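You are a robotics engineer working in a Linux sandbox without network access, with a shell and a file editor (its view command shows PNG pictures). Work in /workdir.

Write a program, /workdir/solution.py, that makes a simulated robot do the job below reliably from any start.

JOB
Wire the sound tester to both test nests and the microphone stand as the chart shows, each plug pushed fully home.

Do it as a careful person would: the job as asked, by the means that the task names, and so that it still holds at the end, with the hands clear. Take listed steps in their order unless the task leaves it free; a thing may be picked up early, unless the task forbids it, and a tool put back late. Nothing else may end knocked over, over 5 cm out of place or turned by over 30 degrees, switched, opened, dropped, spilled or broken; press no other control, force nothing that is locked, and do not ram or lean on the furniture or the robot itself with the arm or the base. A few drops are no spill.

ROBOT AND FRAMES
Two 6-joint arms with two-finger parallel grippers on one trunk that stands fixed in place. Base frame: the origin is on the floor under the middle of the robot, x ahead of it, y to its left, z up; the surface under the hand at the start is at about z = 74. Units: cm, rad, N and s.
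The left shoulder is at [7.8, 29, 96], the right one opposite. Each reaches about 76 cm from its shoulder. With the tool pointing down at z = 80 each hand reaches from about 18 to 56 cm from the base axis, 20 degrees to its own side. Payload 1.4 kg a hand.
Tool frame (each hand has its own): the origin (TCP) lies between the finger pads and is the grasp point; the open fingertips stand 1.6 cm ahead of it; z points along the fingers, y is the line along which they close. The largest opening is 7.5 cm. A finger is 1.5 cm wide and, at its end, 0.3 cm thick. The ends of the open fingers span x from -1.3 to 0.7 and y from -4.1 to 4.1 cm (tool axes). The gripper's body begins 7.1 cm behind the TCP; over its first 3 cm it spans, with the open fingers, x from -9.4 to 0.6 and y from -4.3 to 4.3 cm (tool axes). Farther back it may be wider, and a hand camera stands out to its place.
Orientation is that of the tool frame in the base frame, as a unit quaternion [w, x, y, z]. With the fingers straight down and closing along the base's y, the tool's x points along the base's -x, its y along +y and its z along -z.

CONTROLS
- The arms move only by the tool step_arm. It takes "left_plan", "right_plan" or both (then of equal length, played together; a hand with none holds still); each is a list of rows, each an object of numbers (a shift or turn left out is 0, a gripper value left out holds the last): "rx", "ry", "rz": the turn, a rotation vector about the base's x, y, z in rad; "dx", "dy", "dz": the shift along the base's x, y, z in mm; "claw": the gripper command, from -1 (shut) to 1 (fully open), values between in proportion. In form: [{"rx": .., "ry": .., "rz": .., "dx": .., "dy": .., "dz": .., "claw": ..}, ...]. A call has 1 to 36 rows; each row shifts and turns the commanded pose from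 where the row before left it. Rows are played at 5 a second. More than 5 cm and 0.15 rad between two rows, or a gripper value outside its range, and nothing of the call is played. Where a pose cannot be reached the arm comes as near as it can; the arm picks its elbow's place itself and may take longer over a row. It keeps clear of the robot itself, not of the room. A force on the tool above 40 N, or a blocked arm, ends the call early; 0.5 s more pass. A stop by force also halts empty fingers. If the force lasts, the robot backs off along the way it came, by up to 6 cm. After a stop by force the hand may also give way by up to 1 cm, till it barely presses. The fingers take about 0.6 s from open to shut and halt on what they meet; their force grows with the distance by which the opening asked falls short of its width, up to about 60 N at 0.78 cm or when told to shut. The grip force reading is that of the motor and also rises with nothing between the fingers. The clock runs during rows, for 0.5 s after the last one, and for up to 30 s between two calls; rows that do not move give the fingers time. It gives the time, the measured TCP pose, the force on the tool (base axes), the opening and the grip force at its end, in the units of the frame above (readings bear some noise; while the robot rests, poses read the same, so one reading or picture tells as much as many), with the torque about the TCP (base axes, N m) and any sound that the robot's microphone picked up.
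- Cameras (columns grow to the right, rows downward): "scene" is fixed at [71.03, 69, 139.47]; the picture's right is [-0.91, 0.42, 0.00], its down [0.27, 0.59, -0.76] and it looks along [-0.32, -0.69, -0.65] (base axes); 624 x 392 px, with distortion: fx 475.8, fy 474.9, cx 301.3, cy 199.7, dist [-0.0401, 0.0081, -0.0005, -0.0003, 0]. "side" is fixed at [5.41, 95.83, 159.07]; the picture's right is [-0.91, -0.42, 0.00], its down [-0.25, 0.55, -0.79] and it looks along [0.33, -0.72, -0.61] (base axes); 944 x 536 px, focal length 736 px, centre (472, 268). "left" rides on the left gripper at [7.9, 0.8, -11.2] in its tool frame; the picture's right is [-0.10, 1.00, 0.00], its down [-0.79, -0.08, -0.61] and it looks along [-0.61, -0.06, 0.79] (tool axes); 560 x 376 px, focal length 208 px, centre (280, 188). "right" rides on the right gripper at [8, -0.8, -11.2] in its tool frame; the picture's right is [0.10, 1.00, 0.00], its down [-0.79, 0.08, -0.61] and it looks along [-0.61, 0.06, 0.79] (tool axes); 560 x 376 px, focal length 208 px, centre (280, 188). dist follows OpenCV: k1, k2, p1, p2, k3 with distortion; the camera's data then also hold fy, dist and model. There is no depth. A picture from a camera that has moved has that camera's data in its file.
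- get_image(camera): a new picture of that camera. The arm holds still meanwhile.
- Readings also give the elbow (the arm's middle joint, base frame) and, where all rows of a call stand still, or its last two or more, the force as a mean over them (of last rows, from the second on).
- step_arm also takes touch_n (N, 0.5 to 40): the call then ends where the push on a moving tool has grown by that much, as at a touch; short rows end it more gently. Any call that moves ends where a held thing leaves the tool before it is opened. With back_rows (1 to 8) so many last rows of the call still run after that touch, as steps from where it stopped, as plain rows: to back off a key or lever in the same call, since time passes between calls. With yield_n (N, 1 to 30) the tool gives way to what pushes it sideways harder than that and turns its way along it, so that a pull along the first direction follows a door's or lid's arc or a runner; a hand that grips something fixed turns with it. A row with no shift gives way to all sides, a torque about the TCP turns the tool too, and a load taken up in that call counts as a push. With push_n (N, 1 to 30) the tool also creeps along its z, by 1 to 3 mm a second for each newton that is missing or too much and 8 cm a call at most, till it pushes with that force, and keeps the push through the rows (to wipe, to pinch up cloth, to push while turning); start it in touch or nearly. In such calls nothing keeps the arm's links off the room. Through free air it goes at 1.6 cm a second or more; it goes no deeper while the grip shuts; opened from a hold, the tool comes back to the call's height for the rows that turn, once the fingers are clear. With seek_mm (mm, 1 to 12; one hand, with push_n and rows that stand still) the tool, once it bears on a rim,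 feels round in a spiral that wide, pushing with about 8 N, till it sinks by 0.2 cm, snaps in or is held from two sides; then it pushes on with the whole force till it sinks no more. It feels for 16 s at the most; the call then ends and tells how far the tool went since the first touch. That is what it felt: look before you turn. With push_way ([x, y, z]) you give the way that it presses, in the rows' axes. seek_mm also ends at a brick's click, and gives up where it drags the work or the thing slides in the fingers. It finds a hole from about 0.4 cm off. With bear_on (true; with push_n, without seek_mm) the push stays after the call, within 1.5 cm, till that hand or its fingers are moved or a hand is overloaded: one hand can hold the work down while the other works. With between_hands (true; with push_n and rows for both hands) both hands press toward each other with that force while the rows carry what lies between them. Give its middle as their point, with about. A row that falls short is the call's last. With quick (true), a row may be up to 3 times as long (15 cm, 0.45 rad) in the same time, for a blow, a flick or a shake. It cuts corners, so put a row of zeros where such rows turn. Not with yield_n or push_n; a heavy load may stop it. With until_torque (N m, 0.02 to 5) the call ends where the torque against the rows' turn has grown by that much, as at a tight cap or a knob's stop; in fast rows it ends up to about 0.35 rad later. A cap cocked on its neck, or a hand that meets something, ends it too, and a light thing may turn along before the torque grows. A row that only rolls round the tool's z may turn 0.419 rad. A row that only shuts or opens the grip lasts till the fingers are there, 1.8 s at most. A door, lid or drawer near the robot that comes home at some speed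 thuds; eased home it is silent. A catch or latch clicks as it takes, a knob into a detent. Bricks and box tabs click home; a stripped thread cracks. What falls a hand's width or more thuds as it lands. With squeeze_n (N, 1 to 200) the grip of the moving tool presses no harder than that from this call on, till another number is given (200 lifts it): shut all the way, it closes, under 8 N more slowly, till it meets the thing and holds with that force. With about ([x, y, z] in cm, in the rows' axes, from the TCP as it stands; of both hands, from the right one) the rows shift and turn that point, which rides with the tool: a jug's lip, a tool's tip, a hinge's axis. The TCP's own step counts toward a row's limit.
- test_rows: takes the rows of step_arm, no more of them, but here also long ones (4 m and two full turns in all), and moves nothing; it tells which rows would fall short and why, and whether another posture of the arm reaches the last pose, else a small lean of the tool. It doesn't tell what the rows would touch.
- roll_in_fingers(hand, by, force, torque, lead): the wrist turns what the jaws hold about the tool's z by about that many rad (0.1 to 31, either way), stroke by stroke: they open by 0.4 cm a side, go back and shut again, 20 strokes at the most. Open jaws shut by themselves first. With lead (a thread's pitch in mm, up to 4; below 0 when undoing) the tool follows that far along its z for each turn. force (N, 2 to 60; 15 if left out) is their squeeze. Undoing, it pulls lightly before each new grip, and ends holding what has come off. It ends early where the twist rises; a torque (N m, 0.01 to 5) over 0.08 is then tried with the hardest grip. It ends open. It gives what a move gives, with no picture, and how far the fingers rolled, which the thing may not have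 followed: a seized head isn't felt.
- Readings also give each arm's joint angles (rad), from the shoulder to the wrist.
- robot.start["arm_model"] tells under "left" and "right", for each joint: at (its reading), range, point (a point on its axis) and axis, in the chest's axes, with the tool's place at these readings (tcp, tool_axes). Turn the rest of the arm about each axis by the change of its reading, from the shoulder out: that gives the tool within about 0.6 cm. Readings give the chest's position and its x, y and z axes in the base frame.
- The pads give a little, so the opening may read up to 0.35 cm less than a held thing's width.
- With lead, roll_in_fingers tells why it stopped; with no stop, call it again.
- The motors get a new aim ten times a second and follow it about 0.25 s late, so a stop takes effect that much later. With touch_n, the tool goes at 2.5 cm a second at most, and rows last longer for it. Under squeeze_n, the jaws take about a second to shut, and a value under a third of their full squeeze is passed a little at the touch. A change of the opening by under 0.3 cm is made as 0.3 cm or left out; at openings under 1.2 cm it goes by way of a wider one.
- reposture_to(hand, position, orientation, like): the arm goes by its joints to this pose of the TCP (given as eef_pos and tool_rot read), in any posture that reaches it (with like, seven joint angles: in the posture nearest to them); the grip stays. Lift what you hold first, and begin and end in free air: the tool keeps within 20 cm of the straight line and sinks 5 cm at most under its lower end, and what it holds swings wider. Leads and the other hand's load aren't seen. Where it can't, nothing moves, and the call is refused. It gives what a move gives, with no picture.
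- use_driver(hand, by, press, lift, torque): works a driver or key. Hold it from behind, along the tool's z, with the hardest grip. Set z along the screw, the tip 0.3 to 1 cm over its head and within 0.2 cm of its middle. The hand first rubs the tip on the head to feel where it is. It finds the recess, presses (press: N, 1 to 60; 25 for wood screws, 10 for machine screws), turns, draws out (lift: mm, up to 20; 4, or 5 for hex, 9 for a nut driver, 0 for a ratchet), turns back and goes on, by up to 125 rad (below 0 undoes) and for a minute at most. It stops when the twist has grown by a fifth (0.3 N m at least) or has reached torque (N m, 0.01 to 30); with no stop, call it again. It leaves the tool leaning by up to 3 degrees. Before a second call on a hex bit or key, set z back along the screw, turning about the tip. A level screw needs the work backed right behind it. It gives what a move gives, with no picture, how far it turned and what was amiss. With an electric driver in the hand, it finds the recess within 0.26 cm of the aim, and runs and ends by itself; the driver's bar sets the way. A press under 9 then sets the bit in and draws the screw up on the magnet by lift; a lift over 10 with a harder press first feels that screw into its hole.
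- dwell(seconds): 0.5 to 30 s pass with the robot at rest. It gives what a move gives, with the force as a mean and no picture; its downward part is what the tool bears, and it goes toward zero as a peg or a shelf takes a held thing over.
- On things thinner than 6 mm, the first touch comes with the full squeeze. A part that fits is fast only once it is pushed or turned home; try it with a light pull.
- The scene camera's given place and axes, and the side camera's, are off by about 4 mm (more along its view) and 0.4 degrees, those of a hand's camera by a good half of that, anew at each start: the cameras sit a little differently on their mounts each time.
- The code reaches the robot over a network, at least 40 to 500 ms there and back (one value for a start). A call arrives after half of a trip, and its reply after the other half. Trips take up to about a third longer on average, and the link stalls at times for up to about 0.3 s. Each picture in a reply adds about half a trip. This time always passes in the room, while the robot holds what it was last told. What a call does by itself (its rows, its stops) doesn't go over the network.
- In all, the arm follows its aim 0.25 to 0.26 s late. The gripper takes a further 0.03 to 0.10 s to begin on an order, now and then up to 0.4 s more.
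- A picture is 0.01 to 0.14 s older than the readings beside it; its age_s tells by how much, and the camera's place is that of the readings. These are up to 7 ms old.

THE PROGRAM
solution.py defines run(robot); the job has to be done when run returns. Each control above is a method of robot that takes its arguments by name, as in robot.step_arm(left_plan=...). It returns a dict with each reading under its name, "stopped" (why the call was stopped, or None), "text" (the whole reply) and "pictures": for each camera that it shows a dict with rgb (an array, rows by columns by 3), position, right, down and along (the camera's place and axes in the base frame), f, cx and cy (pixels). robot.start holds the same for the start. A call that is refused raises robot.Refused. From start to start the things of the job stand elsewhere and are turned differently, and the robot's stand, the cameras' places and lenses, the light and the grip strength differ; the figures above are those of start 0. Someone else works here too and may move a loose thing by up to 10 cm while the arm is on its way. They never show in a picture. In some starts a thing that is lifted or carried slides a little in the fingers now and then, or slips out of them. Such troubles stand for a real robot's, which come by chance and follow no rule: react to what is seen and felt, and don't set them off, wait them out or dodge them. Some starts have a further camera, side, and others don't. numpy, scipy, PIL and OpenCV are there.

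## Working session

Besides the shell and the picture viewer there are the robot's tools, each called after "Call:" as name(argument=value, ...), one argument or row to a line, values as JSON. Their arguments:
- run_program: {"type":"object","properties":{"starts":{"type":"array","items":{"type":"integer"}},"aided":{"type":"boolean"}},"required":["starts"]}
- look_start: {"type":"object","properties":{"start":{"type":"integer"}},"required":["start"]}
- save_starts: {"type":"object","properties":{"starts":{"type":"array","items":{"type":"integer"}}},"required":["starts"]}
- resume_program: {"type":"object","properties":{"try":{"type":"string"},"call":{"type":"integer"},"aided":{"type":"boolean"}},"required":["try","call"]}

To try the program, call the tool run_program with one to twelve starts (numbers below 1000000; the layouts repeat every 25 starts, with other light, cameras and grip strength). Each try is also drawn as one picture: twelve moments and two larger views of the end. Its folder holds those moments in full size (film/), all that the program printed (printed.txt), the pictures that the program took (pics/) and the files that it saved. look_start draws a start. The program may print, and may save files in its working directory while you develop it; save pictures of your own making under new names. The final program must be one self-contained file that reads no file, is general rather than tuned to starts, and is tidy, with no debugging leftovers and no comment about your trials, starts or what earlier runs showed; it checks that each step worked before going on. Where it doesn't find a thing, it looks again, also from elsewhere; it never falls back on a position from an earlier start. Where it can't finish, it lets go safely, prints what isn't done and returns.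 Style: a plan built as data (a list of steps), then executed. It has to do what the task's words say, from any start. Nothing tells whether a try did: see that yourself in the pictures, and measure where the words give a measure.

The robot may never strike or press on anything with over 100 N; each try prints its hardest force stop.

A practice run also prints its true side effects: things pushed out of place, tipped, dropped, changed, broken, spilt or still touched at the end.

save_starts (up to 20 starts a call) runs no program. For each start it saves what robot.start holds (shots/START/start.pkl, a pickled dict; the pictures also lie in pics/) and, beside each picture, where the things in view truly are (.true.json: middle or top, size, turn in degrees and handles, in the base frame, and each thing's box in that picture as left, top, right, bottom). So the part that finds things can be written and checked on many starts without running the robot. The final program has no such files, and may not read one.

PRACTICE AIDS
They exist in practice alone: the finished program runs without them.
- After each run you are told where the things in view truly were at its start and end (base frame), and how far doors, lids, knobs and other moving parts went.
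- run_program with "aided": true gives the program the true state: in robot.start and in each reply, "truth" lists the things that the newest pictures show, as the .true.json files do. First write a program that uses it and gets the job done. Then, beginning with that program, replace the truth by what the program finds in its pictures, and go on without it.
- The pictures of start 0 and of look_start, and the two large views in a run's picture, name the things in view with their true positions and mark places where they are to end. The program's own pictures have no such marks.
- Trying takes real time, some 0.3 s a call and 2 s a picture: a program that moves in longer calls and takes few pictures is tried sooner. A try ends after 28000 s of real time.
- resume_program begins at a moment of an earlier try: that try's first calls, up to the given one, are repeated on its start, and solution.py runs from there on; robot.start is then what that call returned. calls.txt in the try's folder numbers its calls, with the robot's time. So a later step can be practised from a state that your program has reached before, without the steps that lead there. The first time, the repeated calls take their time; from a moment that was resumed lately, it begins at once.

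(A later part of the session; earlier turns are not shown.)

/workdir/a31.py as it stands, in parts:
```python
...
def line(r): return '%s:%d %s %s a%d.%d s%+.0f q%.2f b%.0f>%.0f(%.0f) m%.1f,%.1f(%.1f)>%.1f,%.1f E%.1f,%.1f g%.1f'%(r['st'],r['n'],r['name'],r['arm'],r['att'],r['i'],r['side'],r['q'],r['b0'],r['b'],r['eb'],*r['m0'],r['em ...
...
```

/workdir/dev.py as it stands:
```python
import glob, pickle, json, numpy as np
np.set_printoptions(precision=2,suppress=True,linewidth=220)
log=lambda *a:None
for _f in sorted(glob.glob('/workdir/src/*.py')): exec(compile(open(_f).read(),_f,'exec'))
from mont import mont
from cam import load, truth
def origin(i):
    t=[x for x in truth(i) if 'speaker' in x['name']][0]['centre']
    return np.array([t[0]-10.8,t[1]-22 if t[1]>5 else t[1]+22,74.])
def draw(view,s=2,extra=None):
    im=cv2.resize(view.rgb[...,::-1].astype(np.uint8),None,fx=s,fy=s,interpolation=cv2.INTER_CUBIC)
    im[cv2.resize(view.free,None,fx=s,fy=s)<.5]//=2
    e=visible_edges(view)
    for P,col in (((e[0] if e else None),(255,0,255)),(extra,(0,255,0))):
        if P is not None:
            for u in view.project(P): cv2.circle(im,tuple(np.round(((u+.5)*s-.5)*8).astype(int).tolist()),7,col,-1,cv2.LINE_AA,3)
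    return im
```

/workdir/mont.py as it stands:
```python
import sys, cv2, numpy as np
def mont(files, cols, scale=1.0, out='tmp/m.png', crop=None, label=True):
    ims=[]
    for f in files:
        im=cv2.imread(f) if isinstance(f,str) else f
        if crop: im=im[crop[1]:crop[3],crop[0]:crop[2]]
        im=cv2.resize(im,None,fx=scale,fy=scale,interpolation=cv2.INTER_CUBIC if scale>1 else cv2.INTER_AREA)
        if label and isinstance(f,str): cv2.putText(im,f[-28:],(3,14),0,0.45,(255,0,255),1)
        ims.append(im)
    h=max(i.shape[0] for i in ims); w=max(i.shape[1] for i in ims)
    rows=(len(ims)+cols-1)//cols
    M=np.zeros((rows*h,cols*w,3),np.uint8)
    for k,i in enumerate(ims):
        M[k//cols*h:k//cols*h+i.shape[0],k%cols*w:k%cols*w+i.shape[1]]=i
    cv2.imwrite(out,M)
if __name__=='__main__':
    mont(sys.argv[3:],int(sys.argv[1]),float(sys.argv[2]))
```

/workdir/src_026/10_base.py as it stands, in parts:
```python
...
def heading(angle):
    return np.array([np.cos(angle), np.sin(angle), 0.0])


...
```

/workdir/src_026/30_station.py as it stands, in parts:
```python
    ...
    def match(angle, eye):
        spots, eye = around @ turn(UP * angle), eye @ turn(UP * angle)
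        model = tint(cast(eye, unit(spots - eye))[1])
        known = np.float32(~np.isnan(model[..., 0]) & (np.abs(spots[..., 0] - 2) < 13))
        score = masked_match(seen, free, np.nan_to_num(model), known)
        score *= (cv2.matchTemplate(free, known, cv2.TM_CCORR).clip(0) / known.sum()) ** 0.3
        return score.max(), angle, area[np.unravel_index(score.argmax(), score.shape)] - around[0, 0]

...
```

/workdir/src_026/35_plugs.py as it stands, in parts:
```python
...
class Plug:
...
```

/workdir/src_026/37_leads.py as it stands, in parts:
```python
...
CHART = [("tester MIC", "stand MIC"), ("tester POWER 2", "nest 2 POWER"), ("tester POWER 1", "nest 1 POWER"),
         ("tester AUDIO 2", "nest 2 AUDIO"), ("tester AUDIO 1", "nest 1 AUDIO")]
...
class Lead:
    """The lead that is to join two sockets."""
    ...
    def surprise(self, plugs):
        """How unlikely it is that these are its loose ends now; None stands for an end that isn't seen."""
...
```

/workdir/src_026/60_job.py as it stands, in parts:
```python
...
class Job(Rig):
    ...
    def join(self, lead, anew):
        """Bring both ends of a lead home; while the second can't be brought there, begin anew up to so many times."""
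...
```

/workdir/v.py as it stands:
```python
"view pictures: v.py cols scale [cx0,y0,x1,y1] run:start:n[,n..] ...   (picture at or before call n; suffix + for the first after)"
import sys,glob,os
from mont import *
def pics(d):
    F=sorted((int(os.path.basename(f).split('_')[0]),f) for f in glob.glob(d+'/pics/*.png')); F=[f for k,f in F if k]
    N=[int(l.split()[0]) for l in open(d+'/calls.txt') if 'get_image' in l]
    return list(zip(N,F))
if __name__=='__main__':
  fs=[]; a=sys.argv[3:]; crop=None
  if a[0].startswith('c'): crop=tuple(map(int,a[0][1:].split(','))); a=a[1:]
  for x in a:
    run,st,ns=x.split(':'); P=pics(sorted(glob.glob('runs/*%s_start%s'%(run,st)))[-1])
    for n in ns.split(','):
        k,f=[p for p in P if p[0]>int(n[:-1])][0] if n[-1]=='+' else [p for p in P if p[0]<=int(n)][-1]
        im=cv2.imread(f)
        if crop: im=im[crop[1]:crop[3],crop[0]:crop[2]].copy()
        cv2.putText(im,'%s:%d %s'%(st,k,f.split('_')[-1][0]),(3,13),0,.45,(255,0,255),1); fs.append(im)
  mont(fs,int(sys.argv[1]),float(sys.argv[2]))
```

Call:
run_program(
  starts=[300,301,303,305,307,309,311,315,318,319,320,322],
  aided=true,
)

```text
start 300: the program ran to its end; ended at 1846 s after 886 calls; force stops 0; side effects: none; picture: runs/026_start300/film.png
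truly, at the start (base frame, cm): red lead middle [47.4, 26.9, 74.2]; red plug middle [43.3, 34.8, 74.6], turned -114.0 degrees; red plug middle [41.2, 30.0, 74.6], turned -114.0 degrees; white lead middle [43.8, 11.9, 74.3]; white plug middle [33.8, 14.7, 74.6], turned -97.0 degrees; white plug middle [33.2, 9.6, 74.6], turned -97.0 degrees; white lead middle [42.6, -4.9, 74.3]; white plug middle [34.3, 2.8, 74.6], turned -120.0 degrees; white plug middle [31.7, -1.6, 74.6], turned -120.0 degrees; red lead middle [35.0, -3.7, 74.7]; red plug middle [24.2, -3.9, 74.6], turned -74.0 degrees; red plug middle [25.6, -8.9, 74.6], turned -74.0 degrees; yellow lead middle [39.5, -29.4, 74.3]; yellow plug middle [31.2, -20.4, 74.7], turned -125.0 degrees; yellow plug middle [28.2, -24.6, 74.7], turned -125.0 degrees; test speaker middle [63.8, -16.0, 80.6], turned -90.0 degrees
truly, at the end (base frame, cm): red lead middle [56.8, 19.3, 86.0]; red plug middle [53.0, 25.4, 79.7], turned -87.0 degrees; red plug middle [53.0, 15.0, 80.3], turned -63.0 degrees; white lead middle [53.5, 18.7, 81.7]; white plug middle [53.0, 30.6, 79.5], turned -172.0 degrees; white plug middle [53.0, 10.5, 80.1], turned -122.0 degrees; white lead middle [52.8, -6.8, 82.6]; white plug middle [53.0, 6.0, 80.1], turned -127.0 degrees; white plug middle [53.0, -18.6, 79.5], turned -31.0 degrees; red lead middle [56.1, -5.1, 88.9]; red plug middle [53.0, 1.5, 80.3], turned 177.0 degrees; red plug middle [53.0, -13.4, 79.7], turned -80.0 degrees; yellow lead middle [55.4, -16.2, 82.5]; yellow plug middle [53.0, -3.0, 79.3], turned 148.0 degrees; yellow plug middle [53.0, -28.2, 78.7], turned -26.0 degrees
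yellow lead: the plug doesn't snap in
yellow lead: the pin doesn't find the hole
All leads are plugged in.

start 301: the program ran to its end; ended at 1120 s after 539 calls; force stops 0; side effects: none; picture: runs/026_start301/film.png
truly, at the start (base frame, cm): red lead middle [42.3, 16.6, 74.3]; red plug middle [35.3, 22.1, 74.6], turned -71.0 degrees; red plug middle [37.0, 17.2, 74.6], turned -71.0 degrees; white lead middle [39.3, 2.2, 74.3]; white plug middle [29.3, 5.1, 74.6], turned -95.0 degrees; white plug middle [28.9, -0.1, 74.6], turned -96.0 degrees; white lead middle [34.3, -0.9, 74.6]; white plug middle [23.6, -4.9, 74.6], turned -56.0 degrees; white plug middle [26.5, -9.2, 74.6], turned -56.0 degrees; red lead middle [36.9, -15.5, 74.3]; red plug middle [26.2, -15.1, 74.6], turned -78.0 degrees; red plug middle [27.2, -20.1, 74.6], turned -79.0 degrees; yellow lead middle [40.0, -32.2, 74.3]; yellow plug middle [29.3, -35.5, 74.7], turned -63.0 degrees; yellow plug middle [31.6, -40.1, 74.7], turned -63.0 degrees; test speaker middle [58.8, -26.0, 80.6], turned -90.0 degrees
truly, at the end (base frame, cm): red lead middle [48.2, 6.2, 83.4]; red plug middle [48.0, 15.4, 79.7], turned -97.0 degrees; red plug middle [48.0, 5.1, 80.3], turned -128.0 degrees; white lead middle [46.7, 8.7, 81.5]; white plug middle [48.1, 20.6, 79.5], turned 177.0 degrees; white plug middle [48.0, 0.5, 80.1], turned -133.0 degrees; white lead middle [45.7, -16.4, 86.3]; white plug middle [48.0, -28.6, 79.5], turned -96.0 degrees; white plug middle [48.0, -4.0, 80.1], turned 149.0 degrees; red lead middle [50.8, -15.6, 89.5]; red plug middle [48.0, -8.5, 80.3], turned -108.0 degrees; red plug middle [48.0, -23.4, 79.7], turned -80.0 degrees; yellow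 lead middle [50.6, -26.3, 87.8]; yellow plug middle [48.0, -13.0, 79.3], turned -95.0 degrees; yellow plug middle [48.0, -38.2, 78.7], turned -109.0 degrees; test speaker middle [58.8, -26.0, 80.6], turned -90.0 degrees
All leads are plugged in.

start 303: the program ran to its end; ended at 1146 s after 604 calls; force stops 1, the hardest at 40 N; side effects: none; picture: runs/026_start303/film.png
truly, at the start (base frame, cm): red lead middle [48.3, 20.1, 75.8]; red plug middle [40.5, 24.8, 74.6], turned -81.0 degrees; red plug middle [41.4, 19.7, 74.6], turned -81.0 degrees; white lead middle [37.1, 10.7, 74.3]; white plug middle [26.1, 11.0, 74.6], turned -78.0 degrees; white plug middle [27.2, 6.0, 74.6], turned -78.0 degrees; white lead middle [42.9, -6.0, 74.3]; white plug middle [34.1, 1.2, 74.6], turned -116.0 degrees; white plug middle [31.8, -3.5, 74.6], turned -116.0 degrees; red lead middle [45.7, -16.7, 74.5]; red plug middle [38.1, -10.7, 74.6], turned -112.0 degrees; red plug middle [36.1, -15.5, 74.6], turned -112.0 degrees; yellow lead middle [44.8, -33.5, 74.3]; yellow plug middle [35.3, -35.0, 74.7], turned -96.0 degrees; yellow plug middle [34.7, -40.1, 74.7], turned -96.0 degrees; test speaker middle [63.8, -21.0, 80.6], turned -90.0 degrees
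truly, at the end (base frame, cm): red lead middle [53.7, 10.6, 83.3]; red plug middle [53.0, 20.3, 79.7], turned -91.0 degrees; red plug middle [53.1, 10.0, 80.3], turned -101.0 degrees; white lead middle [52.7, 13.1, 83.3]; white plug middle [53.0, 5.5, 80.1], turned -107.0 degrees; white plug middle [53.0, 25.6, 79.5], turned -86.0 degrees; white lead middle [54.7, -12.1, 84.3]; white plug middle [53.0, 1.0, 80.1], turned -133.0 degrees; white plug middle [53.0, -23.6, 79.5], turned -37.0 degrees; red lead middle [52.3, -11.6, 80.7]; red plug middle [53.0, -3.5, 80.3], turned -88.0 degrees; red plug middle [53.0, -18.4, 79.7], turned -87.0 degrees; yellow lead middle [54.2, -21.5, 86.9]; yellow plug middle [53.0, -8.0, 79.3], turned -72.0 degrees; yellow plug middle [53.0, -33.2, 78.7], turned -32.0 degrees
yellow lead: stopped in row 5 (right hand): the force on the tool passed its limit at 40 N (the readings are from after the stop); the commanded pose is now the measured one
All leads are plugged in.

start 305: the program ran to its end; ended at 1087 s after 668 calls; force stops 0; side effects: none; picture: runs/026_start305/film.png
truly, at the start (base frame, cm): red lead middle [41.0, 15.6, 74.3]; red plug middle [30.8, 20.2, 74.6], turned -101.0 degrees; red plug middle [29.8, 15.1, 74.6], turned -101.0 degrees; white lead middle [47.2, 3.9, 75.5]; white plug middle [40.6, 2.4, 74.6], turned -83.0 degrees; white plug middle [41.2, -2.7, 74.6], turned -83.0 degrees; white lead middle [40.0, 2.3, 74.5]; white plug middle [29.8, 7.2, 74.6], turned -104.0 degrees; white plug middle [28.5, 2.2, 74.6], turned -104.0 degrees; red lead middle [37.7, -11.5, 74.3]; red plug middle [27.1, -12.8, 74.6], turned -69.0 degrees; red plug middle [28.9, -17.6, 74.6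], turned -69.0 degrees; yellow lead middle [47.0, -24.6, 74.3]; yellow plug middle [38.4, -21.6, 74.7], turned -88.0 degrees; yellow plug middle [38.6, -26.8, 74.7], turned -88.0 degrees; test speaker middle [63.8, 23.0, 80.6], turned -90.0 degrees
truly, at the end (base frame, cm): red lead middle [55.6, 14.8, 90.3]; red plug middle [53.0, 20.4, 79.7], turned -109.0 degrees; red plug middle [53.0, 10.0, 80.3], turned -68.0 degrees; white lead middle [53.2, 11.7, 83.7]; white plug middle [53.0, 1.0, 80.1], turned -130.0 degrees; white plug middle [53.0, 25.6, 79.5], turned -90.0 degrees; white lead middle [52.0, -9.0, 87.5]; white plug middle [53.0, 5.6, 80.1], turned -72.0 degrees; white plug middle [53.0, -23.6, 79.5], turned -71.0 degrees; red lead middle [54.3, -9.8, 89.9]; red plug middle [53.0, -3.5, 80.4], turned -105.0 degrees; red plug middle [53.0, -18.4, 79.7], turned -66.0 degrees; yellow lead middle [53.1, -20.8, 87.0]; yellow plug middle [53.0, -8.0, 79.3], turned -38.0 degrees; yellow plug middle [53.0, -33.2, 78.7], turned -103.0 degrees
All leads are plugged in.

start 307: the program ran to its end; ended at 1334 s after 789 calls; force stops 0; side effects: none; picture: runs/026_start307/film.png
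truly, at the start (base frame, cm): red lead middle [41.3, 29.2, 74.3]; red plug middle [34.4, 36.9, 74.6], turned -81.0 degrees; red plug middle [35.2, 31.8, 74.6], turned -81.0 degrees; white lead middle [33.0, 13.9, 74.3]; white plug middle [22.8, 18.0, 74.6], turned -98.0 degrees; white plug middle [22.1, 12.9, 74.6], turned -98.0 degrees; white lead middle [34.4, 2.3, 74.3]; white plug middle [23.0, 2.7, 74.6], turned -79.0 degrees; white plug middle [24.0, -2.4, 74.6], turned -79.0 degrees; red lead middle [41.4, -9.1, 74.2]; red plug middle [34.3, -5.2, 74.6], turned -109.0 degrees; red plug middle [32.6, -10.1, 74.6], turned -109.0 degrees; yellow lead middle [42.1, -20.8, 75.4]; yellow plug middle [33.2, -18.8, 74.7], turned -69.0 degrees; yellow plug middle [35.1, -23.6, 74.7], turned -69.0 degrees; test speaker middle [58.8, 28.0, 80.6], turned -90.0 degrees
truly, at the end (base frame, cm): red lead middle [52.7, 18.3, 82.0]; red plug middle [48.1, 25.4, 79.7], turned -85.0 degrees; red plug middle [48.0, 15.0, 80.3], turned -135.0 degrees; white lead middle [49.5, 19.1, 84.3]; white plug middle [48.0, 30.6, 79.5], turned -99.0 degrees; white plug middle [48.0, 10.5, 80.1], turned -122.0 degrees; white lead middle [49.0, -5.8, 84.2]; white plug middle [48.0, 6.0, 80.1], turned -164.0 degrees; white plug middle [48.0, -18.6, 79.5], turned -30.0 degrees; red lead middle [49.2, -8.6, 82.2]; red plug middle [48.1, 1.4, 80.3], turned 83.0 degrees; red plug middle [48.0, -13.4, 79.7], turned -80.0 degrees; yellow lead middle [46.8, -17.1, 85.3]; yellow plug middle [48.0, -3.0, 79.3], turned -79.0 degrees; yellow plug middle [48.0, -28.2, 78.7], turned -101.0 degrees; test speaker middle [58.8, 28.0, 80.6], turned -90.0 degrees
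white lead: the plug is held too near its nose
All leads are plugged in.

start 309: the program ran to its end; ended at 971 s after 543 calls; force stops 0; side effects: none; picture: runs/026_start309/film.png
truly, at the start (base frame, cm): red lead middle [40.1, 19.7, 74.2]; red plug middle [30.5, 23.9, 74.6], turned -86.0 degrees; red plug middle [30.9, 18.7, 74.6], turned -86.0 degrees; white lead middle [40.3, 7.2, 75.5]; white plug middle [30.1, 8.6, 74.6], turned -78.0 degrees; white plug middle [31.5, 3.2, 74.6], turned -78.0 degrees; white lead middle [31.9, 4.4, 74.3]; white plug middle [20.5, 3.7, 74.6], turned -73.0 degrees; white plug middle [22.0, -1.3, 74.6], turned -73.0 degrees; red lead middle [34.5, -12.9, 74.3]; red plug middle [24.4, -9.4, 74.6], turned -95.0 degrees; red plug middle [23.9, -14.5, 74.6], turned -95.0 degrees; yellow lead middle [38.4, -31.5, 74.3]; yellow plug middle [28.6, -29.3, 74.7], turned -114.0 degrees; yellow plug middle [26.5, -34.0, 74.7], turned -114.0 degrees; test speaker middle [58.8, -21.0, 80.6], turned -90.0 degrees
truly, at the end (base frame, cm): red lead middle [48.7, 15.4, 81.5]; red plug middle [48.0, 20.4, 79.8], turned -92.0 degrees; red plug middle [48.0, 10.0, 80.3], turned -86.0 degrees; white lead middle [47.5, 12.0, 84.2]; white plug middle [48.0, 5.5, 80.1], turned -96.0 degrees; white plug middle [48.0, 25.6, 79.5], turned -72.0 degrees; white lead middle [48.1, -9.3, 84.1]; white plug middle [48.0, -23.6, 79.5], turned 162.0 degrees; white plug middle [48.0, 1.0, 80.1], turned -133.0 degrees; red lead middle [49.2, -12.5, 82.7]; red plug middle [48.0, -3.5, 80.3], turned -124.0 degrees; red plug middle [48.0, -18.4, 79.7], turned -84.0 degrees; yellow lead middle [51.0, -21.9, 85.4]; yellow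 plug middle [48.0, -8.0, 79.3], turned -55.0 degrees; yellow plug middle [48.0, -33.2, 78.7], turned -103.0 degrees; test speaker middle [58.8, 23.0, 80.6], turned -90.0 degrees
white lead: the plug isn't where it was
All leads are plugged in.

start 311: the program ran to its end; ended at 919 s after 585 calls; force stops 0; side effects: none; picture: runs/026_start311/film.png
truly, at the start (base frame, cm): red lead middle [37.7, 18.4, 74.3]; red plug middle [29.4, 25.8, 74.6], turned -118.0 degrees; red plug middle [26.9, 21.2, 74.6], turned -118.0 degrees; white lead middle [43.4, 8.1, 74.3]; white plug middle [33.0, 12.0, 74.6], turned -90.0 degrees; white plug middle [32.9, 6.9, 74.6], turned -90.0 degrees; white lead middle [39.2, -7.9, 74.4]; white plug middle [30.7, 0.6, 74.6], turned -126.0 degrees; white plug middle [29.0, -4.8, 74.6], turned -119.0 degrees; red lead middle [35.9, -15.0, 74.3]; red plug middle [26.0, -11.5, 74.6], turned -97.0 degrees; red plug middle [25.0, -16.4, 74.6], turned -96.0 degrees; yellow lead middle [42.1, -18.2, 74.4]; yellow plug middle [30.2, -21.0, 74.7], turned -64.0 degrees; yellow plug middle [32.5, -25.9, 74.7], turned -63.0 degrees; test speaker middle [63.8, -21.0, 80.6], turned -90.0 degrees
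truly, at the end (base frame, cm): red lead middle [59.1, 14.0, 86.5]; red plug middle [53.0, 20.4, 79.7], turned -92.0 degrees; red plug middle [53.0, 10.0, 80.3], turned -68.0 degrees; white lead middle [53.6, 13.6, 82.6]; white plug middle [53.0, 25.6, 79.5], turned -178.0 degrees; white plug middle [53.0, 5.5, 80.1], turned -128.0 degrees; white lead middle [53.3, -11.3, 83.1]; white plug middle [53.0, 1.0, 80.1], turned -131.0 degrees; white plug middle [53.0, -23.6, 79.5], turned -19.0 degrees; red lead middle [55.3, -9.5, 83.5]; red plug middle [53.1, -3.5, 80.4], turned -108.0 degrees; red plug middle [53.0, -18.4, 79.7], turned -77.0 degrees; yellow lead middle [54.7, -20.2, 86.2]; yellow plug middle [53.0, -33.2, 78.7], turned -84.0 degrees; yellow plug middle [53.0, -8.0, 79.3], turned 35.0 degrees
All leads are plugged in.

start 315: the program ran to its end; ended at 1114 s after 614 calls; force stops 0; side effects: none; picture: runs/026_start315/film.png
truly, at the start (base frame, cm): red lead middle [46.3, 15.0, 74.3]; red plug middle [37.5, 17.1, 74.6], turned -57.0 degrees; red plug middle [40.4, 12.8, 74.6], turned -57.0 degrees; white lead middle [36.1, 4.2, 74.4]; white plug middle [26.7, 10.0, 74.6], turned -110.0 degrees; white plug middle [25.3, 5.0, 74.6], turned -106.0 degrees; white lead middle [38.3, -3.5, 74.4]; white plug middle [27.7, -2.9, 74.6], turned -80.0 degrees; white plug middle [27.2, -7.9, 74.6], turned -79.0 degrees; red lead middle [47.4, -19.5, 74.2]; red plug middle [40.5, -17.2, 74.6], turned -92.0 degrees; red plug middle [40.4, -22.4, 74.6], turned -92.0 degrees; yellow lead middle [42.6, -31.4, 74.3]; yellow plug middle [32.5, -30.3, 74.7], turned -99.0 degrees; yellow plug middle [31.7, -35.4, 74.7], turned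 -99.0 degrees; test speaker middle [63.8, 18.0, 80.6], turned -90.0 degrees
truly, at the end (base frame, cm): red lead middle [56.1, 7.4, 83.5]; red plug middle [53.0, 15.4, 79.7], turned -97.0 degrees; red plug middle [53.0, 5.0, 80.3], turned 161.0 degrees; white lead middle [52.3, 6.4, 82.6]; white plug middle [53.0, 0.5, 80.1], turned 83.0 degrees; white plug middle [53.0, 20.6, 79.5], turned 95.0 degrees; white lead middle [52.2, -13.1, 82.2]; white plug middle [53.0, -4.0, 80.1], turned -51.0 degrees; white plug middle [53.0, -28.5, 79.5], turned 12.0 degrees; red lead middle [53.8, -13.4, 86.9]; red plug middle [53.0, -8.6, 80.3], turned -57.0 degrees; red plug middle [53.0, -23.3, 79.7], turned -91.0 degrees; yellow lead middle [55.5, -25.1, 87.6]; yellow plug middle [53.0, -13.0, 79.3], turned -60.0 degrees; yellow plug middle [53.0, -38.2, 78.7], turned -108.0 degrees
red lead: the plug won't tilt in the fingers
All leads are plugged in.

start 318: the program ran to its end; ended at 1299 s after 800 calls; force stops 0; side effects: none; picture: runs/026_start318/film.png
truly, at the start (base frame, cm): red lead middle [47.3, 38.9, 74.2]; red plug middle [37.2, 34.1, 74.6], turned -51.0 degrees; red plug middle [40.4, 30.1, 74.6], turned -51.0 degrees; white lead middle [45.4, 12.1, 74.3]; white plug middle [37.1, 15.8, 74.6], turned -109.0 degrees; white plug middle [35.5, 10.9, 74.6], turned -109.0 degrees; white lead middle [35.8, -0.2, 74.2]; white plug middle [25.0, 2.6, 74.6], turned -96.0 degrees; white plug middle [24.4, -2.5, 74.6], turned -96.0 degrees; red lead middle [45.4, -9.5, 74.3]; red plug middle [37.6, -5.7, 74.6], turned -113.0 degrees; red plug middle [35.6, -10.5, 74.6], turned -113.0 degrees; yellow lead middle [45.8, -22.5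, 74.3]; yellow plug middle [36.5, -25.2, 74.7], turned -70.0 degrees; yellow plug middle [38.2, -30.0, 74.7], turned -70.0 degrees; test speaker middle [63.8, 28.0, 80.6], turned -90.0 degrees
truly, at the end (base frame, cm): red lead middle [54.3, 23.0, 82.2]; red plug middle [53.0, 25.4, 79.7], turned -87.0 degrees; red plug middle [53.0, 15.0, 80.3], turned -3.0 degrees; white lead middle [52.7, 20.2, 82.2]; white plug middle [53.0, 30.6, 79.5], turned -98.0 degrees; white plug middle [53.0, 10.5, 80.1], turned -121.0 degrees; white lead middle [52.0, -3.9, 83.3]; white plug middle [53.0, 6.0, 80.1], turned -125.0 degrees; white plug middle [53.0, -18.6, 79.5], turned 60.0 degrees; red lead middle [52.4, -6.7, 81.1]; red plug middle [53.0, 1.5, 80.3], turned 174.0 degrees; red plug middle [53.0, -13.4, 79.7], turned -78.0 degrees; yellow lead middle [55.7, -15.9, 87.4]; yellow plug middle [53.0, -3.0, 79.3], turned -86.0 degrees; yellow plug middle [53.0, -28.2, 78.7], turned -96.0 degrees; test speaker middle [63.8, 28.0, 80.6], turned -90.0 degrees
red lead: the plug doesn't snap in
All leads are plugged in.

start 319: the program ran to its end; ended at 1333 s after 646 calls; force stops 0; side effects: none; picture: runs/026_start319/film.png
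truly, at the start (base frame, cm): red lead middle [38.2, 31.3, 74.3]; red plug middle [30.0, 38.8, 74.6], turned -119.0 degrees; red plug middle [27.5, 34.3, 74.6], turned -119.0 degrees; white lead middle [41.8, 19.5, 74.3]; white plug middle [35.1, 22.0, 74.6], turned -114.0 degrees; white plug middle [33.0, 17.3, 74.6], turned -114.0 degrees; white lead middle [38.1, 9.7, 74.2]; white plug middle [27.1, 11.8, 74.6], turned -83.0 degrees; white plug middle [27.7, 6.7, 74.6], turned -83.0 degrees; red lead middle [30.5, 2.0, 74.3]; red plug middle [19.9, 0.6, 74.6], turned -68.0 degrees; red plug middle [21.8, -4.3, 74.6], turned -69.0 degrees; yellow lead middle [38.2, -13.8, 74.3]; yellow plug middle [26.9, -17.8, 74.7], turned -63.0 degrees; yellow plug middle [29.3, -22.4, 74.7], turned -63.0 degrees; test speaker middle [58.8, 38.0, 80.6], turned -90.0 degrees
truly, at the end (base frame, cm): red lead middle [53.5, 30.6, 85.5]; red plug middle [48.0, 35.4, 79.7], turned -73.0 degrees; red plug middle [48.0, 25.0, 80.3], turned -34.0 degrees; white lead middle [49.8, 30.9, 88.0]; white plug middle [48.0, 40.6, 79.5], turned -84.0 degrees; white plug middle [48.0, 20.5, 80.1], turned -111.0 degrees; white lead middle [46.1, 3.3, 86.6]; white plug middle [48.0, -8.6, 79.5], turned 179.0 degrees; white plug middle [48.0, 16.0, 80.1], turned -119.0 degrees; red lead middle [50.4, 4.8, 89.5]; red plug middle [48.0, 11.5, 80.3], turned -159.0 degrees; red plug middle [48.0, -3.4, 79.7], turned -50.0 degrees; yellow lead middle [52.2, -5.8, 86.8]; yellow plug middle [48.0, 7.0, 79.3], turned -128.0 degrees; yellow plug middle [48.0, -18.2, 78.7], turned -83.0 degrees; test speaker middle [58.8, 38.0, 80.6], turned -90.0 degrees
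All leads are plugged in.

start 320: the program ran to its end; ended at 1403 s after 821 calls; force stops 1, the hardest at 41 N; side effects: none; picture: runs/026_start320/film.png
truly, at the start (base frame, cm): red lead middle [47.0, 20.7, 74.2]; red plug middle [39.5, 25.7, 74.6], turned -82.0 degrees; red plug middle [40.3, 20.6, 74.6], turned -82.0 degrees; white lead middle [43.6, 4.6, 74.3]; white plug middle [35.4, 8.4, 74.6], turned -124.0 degrees; white plug middle [32.6, 4.1, 74.6], turned -124.0 degrees; white lead middle [46.8, -4.6, 74.2]; white plug middle [39.0, -0.4, 74.6], turned -86.0 degrees; white plug middle [39.4, -5.6, 74.6], turned -86.0 degrees; red lead middle [33.6, -6.7, 74.3]; red plug middle [25.0, 0.5, 74.6], turned -97.0 degrees; red plug middle [24.4, -4.7, 74.6], turned -97.0 degrees; yellow lead middle [46.9, -26.0, 74.3]; yellow plug middle [39.3, -23.4, 74.7], turned -107.0 degrees; yellow plug middle [37.7, -28.3, 74.7], turned -107.0 degrees; test speaker middle [63.8, -21.0, 80.6], turned -90.0 degrees
truly, at the end (base frame, cm): red lead middle [50.9, 10.8, 81.3]; red plug middle [53.0, 20.4, 79.8], turned -100.0 degrees; red plug middle [53.0, 10.1, 80.4], turned -125.0 degrees; white lead middle [50.9, 16.3, 84.6]; white plug middle [53.0, 25.6, 79.5], turned 77.0 degrees; white plug middle [53.0, 5.5, 80.1], turned 19.0 degrees; white lead middle [51.5, -11.0, 82.1]; white plug middle [53.1, 1.0, 80.1], turned -110.0 degrees; white plug middle [53.0, -23.6, 79.5], turned 123.0 degrees; red lead middle [52.7, -11.5, 81.1]; red plug middle [53.0, -18.4, 79.7], turned 149.0 degrees; red plug middle [53.1, -3.5, 80.4], turned -64.0 degrees; yellow lead middle [52.5, -20.9, 87.6]; yellow plug middle [53.0, -8.0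, 79.3], turned -37.0 degrees; yellow plug middle [53.0, -33.2, 78.7], turned -102.0 degrees
stopped in row 5 (left hand): the force on the tool passed its limit at 41 N (the readings are from after the stop); the commanded pose is now the measured one
white lead: the plug doesn't snap in
left arm: something holds the hand back
left arm: something holds the hand back
All leads are plugged in.

start 322: the program ran to its end; ended at 1168 s after 558 calls; force stops 0; side effects: none; picture: runs/026_start322/film.png
truly, at the start (base frame, cm): red lead middle [47.3, 38.1, 76.6]; red plug middle [41.4, 47.3, 74.6], turned -127.0 degrees; red plug middle [38.3, 43.2, 74.6], turned -127.0 degrees; white lead middle [40.7, 28.9, 74.3]; white plug middle [29.8, 27.6, 74.6], turned -69.0 degrees; white plug middle [31.6, 22.7, 74.6], turned -69.0 degrees; white lead middle [40.4, 6.9, 74.3]; white plug middle [30.1, 11.7, 74.6], turned -102.0 degrees; white plug middle [29.0, 6.7, 74.6], turned -102.0 degrees; red lead middle [49.7, -1.3, 76.8]; red plug middle [40.9, 3.8, 74.6], turned -106.0 degrees; red plug middle [39.4, -1.2, 74.6], turned -106.0 degrees; yellow lead middle [45.2, -12.1, 74.3]; yellow plug middle [34.7, -15.3, 74.7], turned -63.0 degrees; yellow plug middle [37.0, -19.9, 74.7], turned -64.0 degrees; test speaker middle [63.8, 38.0, 80.6], turned -90.0 degrees
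truly, at the end (base frame, cm): red lead middle [58.4, 29.8, 87.6]; red plug middle [53.0, 35.4, 79.7], turned -73.0 degrees; red plug middle [53.0, 25.0, 80.3], turned -52.0 degrees; white lead middle [53.7, 30.0, 84.4]; white plug middle [53.0, 40.6, 79.5], turned -123.0 degrees; white plug middle [53.0, 20.5, 80.1], turned -109.0 degrees; white lead middle [53.1, 3.6, 83.1]; white plug middle [53.0, 16.0, 80.1], turned -117.0 degrees; white plug middle [53.0, -8.6, 79.5], turned -19.0 degrees; red lead middle [51.8, 4.7, 89.9]; red plug middle [53.1, 11.5, 80.3], turned -137.0 degrees; red plug middle [53.0, -3.4, 79.7], turned -73.0 degrees; yellow lead middle [55.3, -6.5, 87.9]; yellow plug middle [53.0, 7.0, 79.3], turned -118.0 degrees; yellow plug middle [53.0, -18.2, 78.7], turned -85.0 degrees; test speaker middle [63.8, 38.0, 80.6], turned -90.0 degrees
All leads are plugged in.
```

```bash
cd /workdir; python3 att.py 026 305 all | cut -c1-200; grep "== \|survey" runs/026_start305/out.txt | sed 's/\[np.*\] #/#/' | cut -c1-230; python3 att.py 026 | cut -c1-210
```

```text
305 standMIC r #17 (-15.0,-27.9,2) t90 c-0.3 o1.31 b30g0.0 |sh0.00 e18 x0.08 t2 pk1 F15 OK 
305 TMIC r0.3 #74 (-10.4,-26.7,-35) t85 c-0.2 o1.31 b35g-0.0 |sh-0.12 e18 x0.1 t3 pk2 F15 OK 
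305 N2P r #139 (-25.5,-19.2,21) t89 c-0.2 o1.06 b31g0.1 |sh0.00 e19 x0.03 t1 pk1 F15 OK 
305 TP2 r #188 (-21.4,-14.1,4) t89 c-0.1 o1.06 b24g0.2 |sh0.03 e16 x-0.09 t4 pk1 F12 OK 
305 N1P l #238 (-23.7,19.5,-11) t90 c0.0 o1.06 b34g0.1 |sh0.10 e18 x0.19 t4 pk5 F15 OK 
305 TP1 l #330 (-20.2,14.2,-6) t86 c-0.0 o1.06 b29g0.1 |sh0.18 e16 x-0.05 t2 pk1 F15 OK 
305 TA2 l #385 (-13.7,1.7,-1) t89 c-0.1 o1.06 b27g0.1 |sh0.18 e14 x-0.07 t2 pk1 F15 OK 
305 N2A r #443 (-13.9,0.4,-10) t74 c-0.2 o1.08 b24g0.1 |sh-0.07 e17 x-0.05 t6 pk4 F15 OK 
305 TA1 l0.3 #530 (-9.0,4.7,-71) t90 c-0.1 o1.06 b25g0.1 |sh-0.15 e16 x-0.35 t7 pk6 F18 OK 
305 N1A l0.3 #620 (-10.0,-0.9,-11) t73 c-0.1 o1.08 b29g0.1 |sh0.13 e14 x0.17 t1 pk1 F12 OK 
305 clean 0
  survey 1 #9 y (-15,-28,1)1.0 (-15,-23,1)0.8 | r (-27,-14,21)1.0 (-25,-19,21)1.0 | r (-25,14,-10)1.0 (-24,19,-10)0.8 | w (-14,1,6)1.0 (-13,-4,8)0.9 | w (-24,7,-15)0.9 (-26,1,-13)1.0
  survey 2 #13 y (-15,-28,1)1.0 (-15,-23,2)0.9 | r (-27,-14,21)1.0 (-25,-19,21)1.0 | r (-25,14,-10)1.0 (-24,19,-10)1.0 | w (-14,1,6)1.0 (-13,-4,8)0.9 | w (-24,7,-14)0.9 (-26,2,-14)1.0
== stand MIC t=25 crowd [0.02 0.01]
  survey 1 #70 y (-10,-27,-35)0.9 | r (-27,-14,21)1.0 (-25,-19,21)1.0 | r (-25,15,-11)1.0 (-24,20,-11)0.7 | w (-14,1,5)1.0 (-13,-4,8)0.8 | w (-24,7,-15)0.9 (-26,2,-13)1.0
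== tester MIC t=127 crowd [0.04]
  survey 1 #135 r (-27,-14,20)1.0 (-25,-19,21)1.0 | r (-25,14,-10)1.0 (-24,20,-11)0.7 | w (-14,1,6)0.9 (-13,-4,8)0.8 | w (-24,7,-14)0.9 (-26,2,-14)1.0
== nest 2 POWER t=226 crowd [0.02 0.  ]
  survey 1 #184 r (-21,-14,4)1.0 | r (-25,15,-10)1.0 (-24,20,-11)0.7 | w (-14,1,5)1.0 (-13,-4,8)0.8 | w (-24,7,-15)0.9 (-26,2,-13)1.0
== tester POWER 2 t=308 crowd [0.]
  survey 1 #234 r (-25,14,-10)1.0 (-24,19,-10)1.0 | w (-13,1,7)0.9 (-13,-4,3)0.7 | w (-24,7,-14)1.0 (-26,1,-14)0.9
== nest 1 POWER t=392 crowd [0.05 0.  ]
  survey 1 #326 r (-20,14,-6)1.0 | w (-14,1,7)0.9 (-13,-4,4)0.7 | w (-24,7,-14)1.0 (-26,2,-14)0.9
== tester POWER 1 t=528 crowd [0.08]
  survey 1 #380 w (-14,2,-1)0.9 (-13,-4,8)0.9 | w (-24,7,-14)0.9 (-26,2,-14)1.0
== tester AUDIO 2 t=615 crowd [0.   0.14]
  survey 1 #438 w (-14,0,1)0.9 | w (-8,7,12)0.9 (-10,-1,6)0.9
== nest 2 AUDIO t=710 crowd [0.06]
  survey 1 #525 w (-9,5,-71)0.9 (-10,-1,-15)0.6
== tester AUDIO 1 t=853 crowd [0.03 0.16]
  survey 1 #615 w (-10,-1,-17)0.8
== nest 1 AUDIO t=992 crowd [0.]
300 standMIC r #15 (-25.2,-30.4,-34) t89 c-0.1 o1.29 b30g0.0 |sh0.10 e10 x-0.01 t1 pk1 F30  ! doesn't snap in
300 standMIC r #98 (-19.0,-37.9,-52) t90 c-0.2 o1.29  TEXT hoist [-24.  -26.    0.7]
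300 TMIC r #198 (-11.6,-12.4,-59) t90 cr0.17 c0.1 o1.30 b25g0.1 |sh0.08 e16 x-0.51 t10 pk14  ! the pin doesn't find the hole
300 N2P r #457 (-28.7,-15.2,0) t90 c0.4 o1.06  
300 clean 10
301 TA2 r #314 (-25.4,-1.4,33) t90 c0.4 o1.02  
301 clean 10
303 standMIC r #15 (-18.6,-41.0,-6) t88 c0.3 o1.29 b15g0.6  STOP 35  5 (right hand):  40 N ;!  5 (right hand):  40 N 
303 clean 10
305 N1P l #238 (-23.7,19.5,-11) t90 c0.0 o1.06 b34g0.1 |sh0.10 e18 x0.19 t4 pk5 F15 OK 
305 N2A r #443 (-13.9,0.4,-10) t74 c-0.2 o1.08 b24g0.1 |sh-0.07 e17 x-0.05 t6 pk4 F15 OK 
305 TA1 l0.3 #530 (-9.0,4.7,-71) t90 c-0.1 o1.06 b25g0.1 |sh-0.15 e16 x-0.35 t7 pk6 F18 OK 
305 clean 7
307 TMIC r0.3 #81 (-11.5,-28.0,-22) t90 c-0.1 o1.30 b26g0.0 |sh0.00 e18 x-0.31 t6 pk11 F18 OK 
307 TA2 l #437 (-26.2,-3.6,11) t88 c0.4 o1.06  
307 TA2 l #458 (-24.4,1.7,0) t89 c0.4 o1.04  
307 TA2 l #481 (-17.3,8.2,-31) t87 c-0.1/0.7 o1.08 b34g0.1 |sh-0.07 e15 x-0.41 t4 pk0  ! is held too near its nose
307 TA2 l #528 (-21.0,-0.7,33) t83 c-0.1 o1.06 b32g0.1 |sh0.15 e16 x0.05 t3 pk4 F15 OK 
307 clean 8
309 TA2 l #314 (-28.7,2.4,17) t88  ! isn't where it was
309 clean 10
311 N2P r #131 (-29.5,-17.4,-5) t90 c-0.2 o1.09 b35g0.1 |sh0.30 e19 x0.2 t3 pk4 F15 OK 
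311 clean 9
315 TP1 l #268 (-13.8,16.1,38) t91 c-0.2 o1.06 b10g0.6 b13g0.6 b15g0.6 b18g0.6 b21g0.5 b26g0.3 b26g0.4 b30g0.3  ! won't tilt in the fingers
315 clean 10
318 TP2 l #179 (-16.8,-10.8,-34) t80 c-0.2 o1.04 b27g0.7 b43g0.2 |sh0.30 e14 x0.27 t13 pk13 F30  ! doesn't snap in
318 clean 10
319 TMIC REL r #67 (-22.2,-34.4,14) t88>(-18,-14,-14) c0.1 o1.30  
319 TP2 l #213 (-24.1,-15.4,7) t90 c0.3 o1.04  
319 N2A REL l #471 (-22.2,-3.4,0) t86>(-17,-14,0) cr0.09 c-0.1 o1.09  
319 clean 10
320 TP2 r #154 (-29.5,-0.4,-6) t89 c0.3 o1.08  
320 N2P r #229 (-14.6,-16.0,42) t90 c-0.2/0.5 o1.08 b30g0.3 b30g0.3 |sh-0.10 e18 x-0.2 t0 pk14 F21 OK 
320 TA1 l #611 (-21.5,3.8,-33) t89 c-0.2 o1.08 b30g0.1 |sh0.10 e15 x-0.03 t1 pk1 F30  STOP 657  5 (left hand):  41 N ;! doesn't snap in;TEXT recover back_out something holds the ha
320 TA1 l #682 (-11.4,4.5,-82) t90 c-0.2 o1.08  TEXT hoist [-24.   16.    0.6]
320 clean 9
322 TMIC REL r #73 (-19.7,-32.3,7) t86>(-18,-22,0) c-0.2 o1.30  
322 clean 10
```

```bash
cd /workdir; python3 v.py 3 0.95 026:305:380,387,396,410,438,445
```

```text
(no output)
```

View /workdir/tmp/m.png

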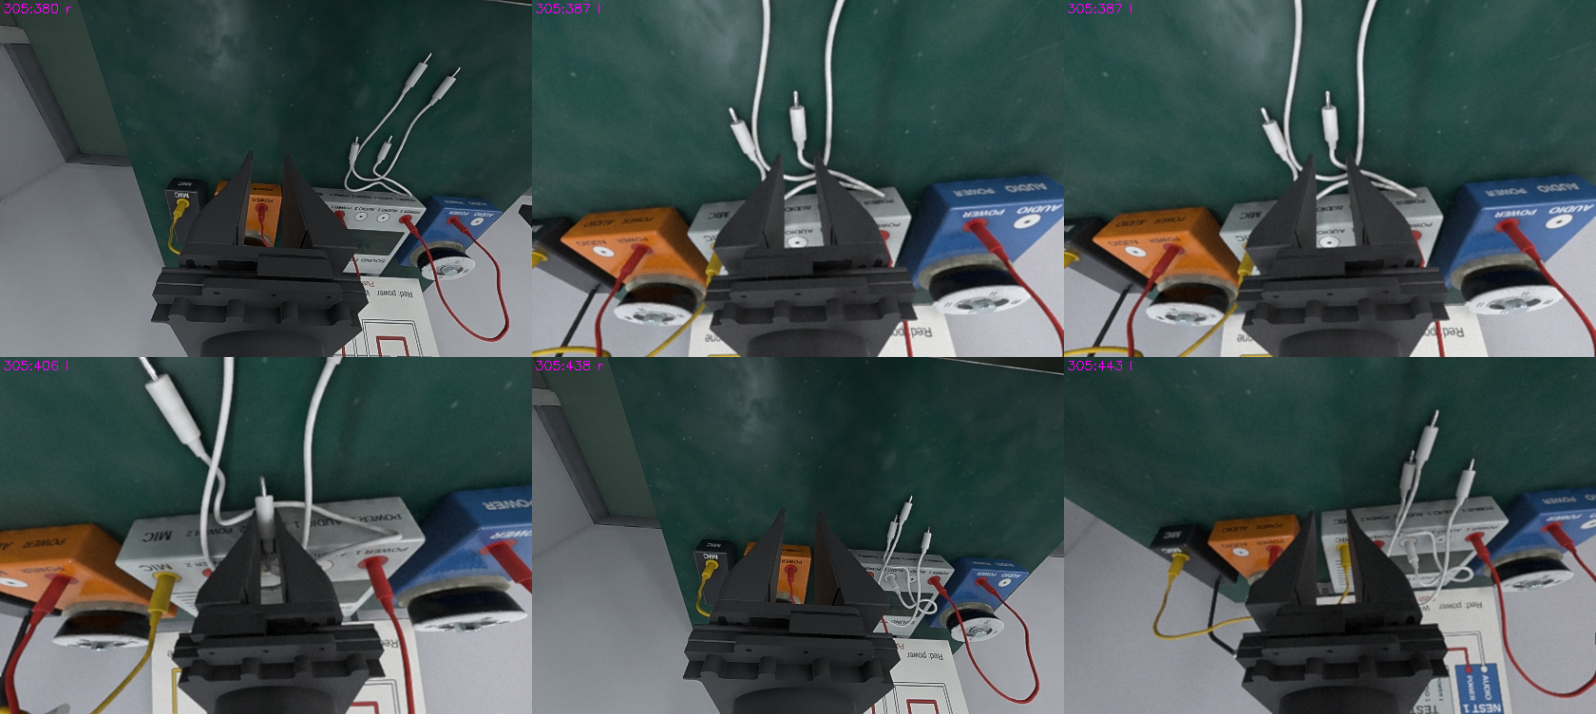

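```bash
cd /workdir; cat > a53.py <<'E'
from dev import *
import re,sys
def parse(line):
    out=[]
    for l in line.split(' #')[1].split(' ',1)[1].split('|') if ' ' in line.split(' #')[1].strip() else []:
        l=l.split(); c={'r':'red','w':'white','y':'yellow'}[l[0]]; P=[]
        for p in l[1:]:
            m=re.match(r'\((.*)\)(.*)',p)
            if m: x,y,a=map(float,m.group(1).split(',')); P.append(Plug(c,np.array([x,y,.6]),-heading(np.radians(a)),float(m.group(2))))
            else: P.append(None)
        out.append((c,P))
    return out
def show(P): return ' '.join('-' if p is None else '(%.0f,%.0f,%d)'%(*p.nose[:2],np.degrees(np.arctan2(-p.way[1],-p.way[0]))) for p in P)
if __name__=='__main__':
 G=[]
 for d in sorted(glob.glob('runs/01[1-9]_start*')+glob.glob('runs/02[36]_start*')):
    try: L=[l for l in open(d+'/out.txt') if l.startswith('  survey') and ' #' in l]
    except: continue
    for a,b in zip(L,L[1:]):
        for c,idx in (('white',(3,4)),('red',(1,2))):
            try: A=[P for k,P in parse(a) if k==c]; B=[P for k,P in parse(b) if k==c]
            except: continue
            if len(A)!=2 or len(B)!=2 or not all(p and p.score>0 for P in B for p in P): continue
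            flat=[p for P in B for p in P]; best={}
            leads=[Lead(CHART[i]) for i in idx]
            for keep0 in itertools.combinations(A[0],len(B[0])):
              for keep1 in itertools.combinations(A[1],len(B[1])):
                leads[0].loose,leads[1].loose=list(keep0),list(keep1)
                for perm in itertools.permutations(range(len(flat))):
                    n=len(B[0]); cost=leads[0].surprise([flat[i] for i in perm[:n]])+leads[1].surprise([flat[i] for i in perm[n:]])
                    key=frozenset([frozenset(perm[:n]),frozenset(perm[n:])]) if len(flat)==4 else frozenset(perm[:n])
                    best[key]=min(best.get(key,99),cost)
            v=sorted(best.values())
            if len(v)<2: continue
            G.append(v[1]-v[0])
            if v[1]-v[0]<3: print(d[5:],b.split(' #')[1].split()[0],c[0],'gap %.1f'%(v[1]-v[0]),' | '.join(map(show,A)),'->',' | '.join(map(show,B)))
 print(len(G),np.histogram(G,[0,1,2,3,4,5,6,8,99])[0])
E
python3 a53.py
```

```text
015_start13 297 w gap 2.9 (-27,-4,18) (-26,-9,19) | (-23,8,-6) (-23,3,-6) -> (-16,-13,-8) (-22,-8,-14) | (-23,8,-16) (-21,3,-32)
016_start46 435 w gap 2.5 (-24,6,-46) (-22,-6,13) | (-17,4,26) (-19,8,23) -> (-21,19,-91) (-20,-6,51) | (-17,4,26) (-20,8,25)
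016_start46 476 w gap 2.6 (-21,19,-91) (-20,-6,51) | (-17,4,26) (-20,8,25) -> (-23,6,-13) (-19,-4,34) | (-17,4,26) (-20,8,25)
016_start46 525 w gap 2.8 (-23,6,-13) (-19,-4,34) | (-17,4,26) (-20,8,25) -> (-18,7,-92) (-21,-2,14) | (-17,3,26) (-20,9,23)
016_start46 610 w gap 1.1 (-22,7,-59) (-19,-3,59) | (-17,3,26) (-20,9,22) -> (-21,19,-62) (-20,1,29) | (-15,5,-149) (-20,9,21)
016_start46 757 w gap 0.7 (-21,19,-62) (-20,1,29) | (-15,5,-149) (-20,9,21) -> (-11,13,170) (-24,1,122) | (-17,4,25) (-20,9,22)
017_start38 711 w gap 2.9 (-23,-3,59) (-8,-8,71) | (-23,8,-7) (-22,3,-21) -> (-24,0,66) (-8,-7,80) | (-23,8,-10) (-21,3,-2)
017_start38 797 w gap 2.0 (-8,-7,38) | (-23,8,-9) (-19,5,-14) -> (-16,-14,25) | (-20,7,-29) (-13,1,132)
017_start38 1096 w gap 0.0 (-20,3,-70) (-16,8,65) | (-22,19,44) (-19,12,78) -> (-5,21,48) (-11,17,26) | (-17,7,-54)
017_start55 509 w gap 2.8 (-14,1,0) (-13,-4,2) | (-24,7,-14) (-26,2,-14) -> (-11,-2,-2) | (-9,6,10) (-14,0,2)
017_start59 846 w gap 2.2 (-27,-3,17) (-29,2,16) | (-19,7,12) (-18,2,11) -> (-19,10,82) (-6,-6,61) | (-19,7,0) (-18,0,18)
019_start105 359 w gap 0.3 (-14,1,1) (-13,-4,4) | (-26,2,-14) (-24,7,-14) -> (-11,-2,-1) | (-15,-0,-6) (-12,5,0)
019_start113 503 w gap 3.0 (-27,-4,18) (-26,-9,19) | (-23,3,-7) (-23,8,-8) -> (-16,-13,-8) (-21,-7,-18) | (-21,3,-26) (-23,8,-14)
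023_start213 484 w gap 0.4 (-27,-4,18) (-26,-9,19) | (-23,3,-6) (-23,8,-7) -> (-19,-3,7) | (-20,-0,21) (-19,7,-32)
1451 [   4    2    8   16   24   17  208 1172]
```

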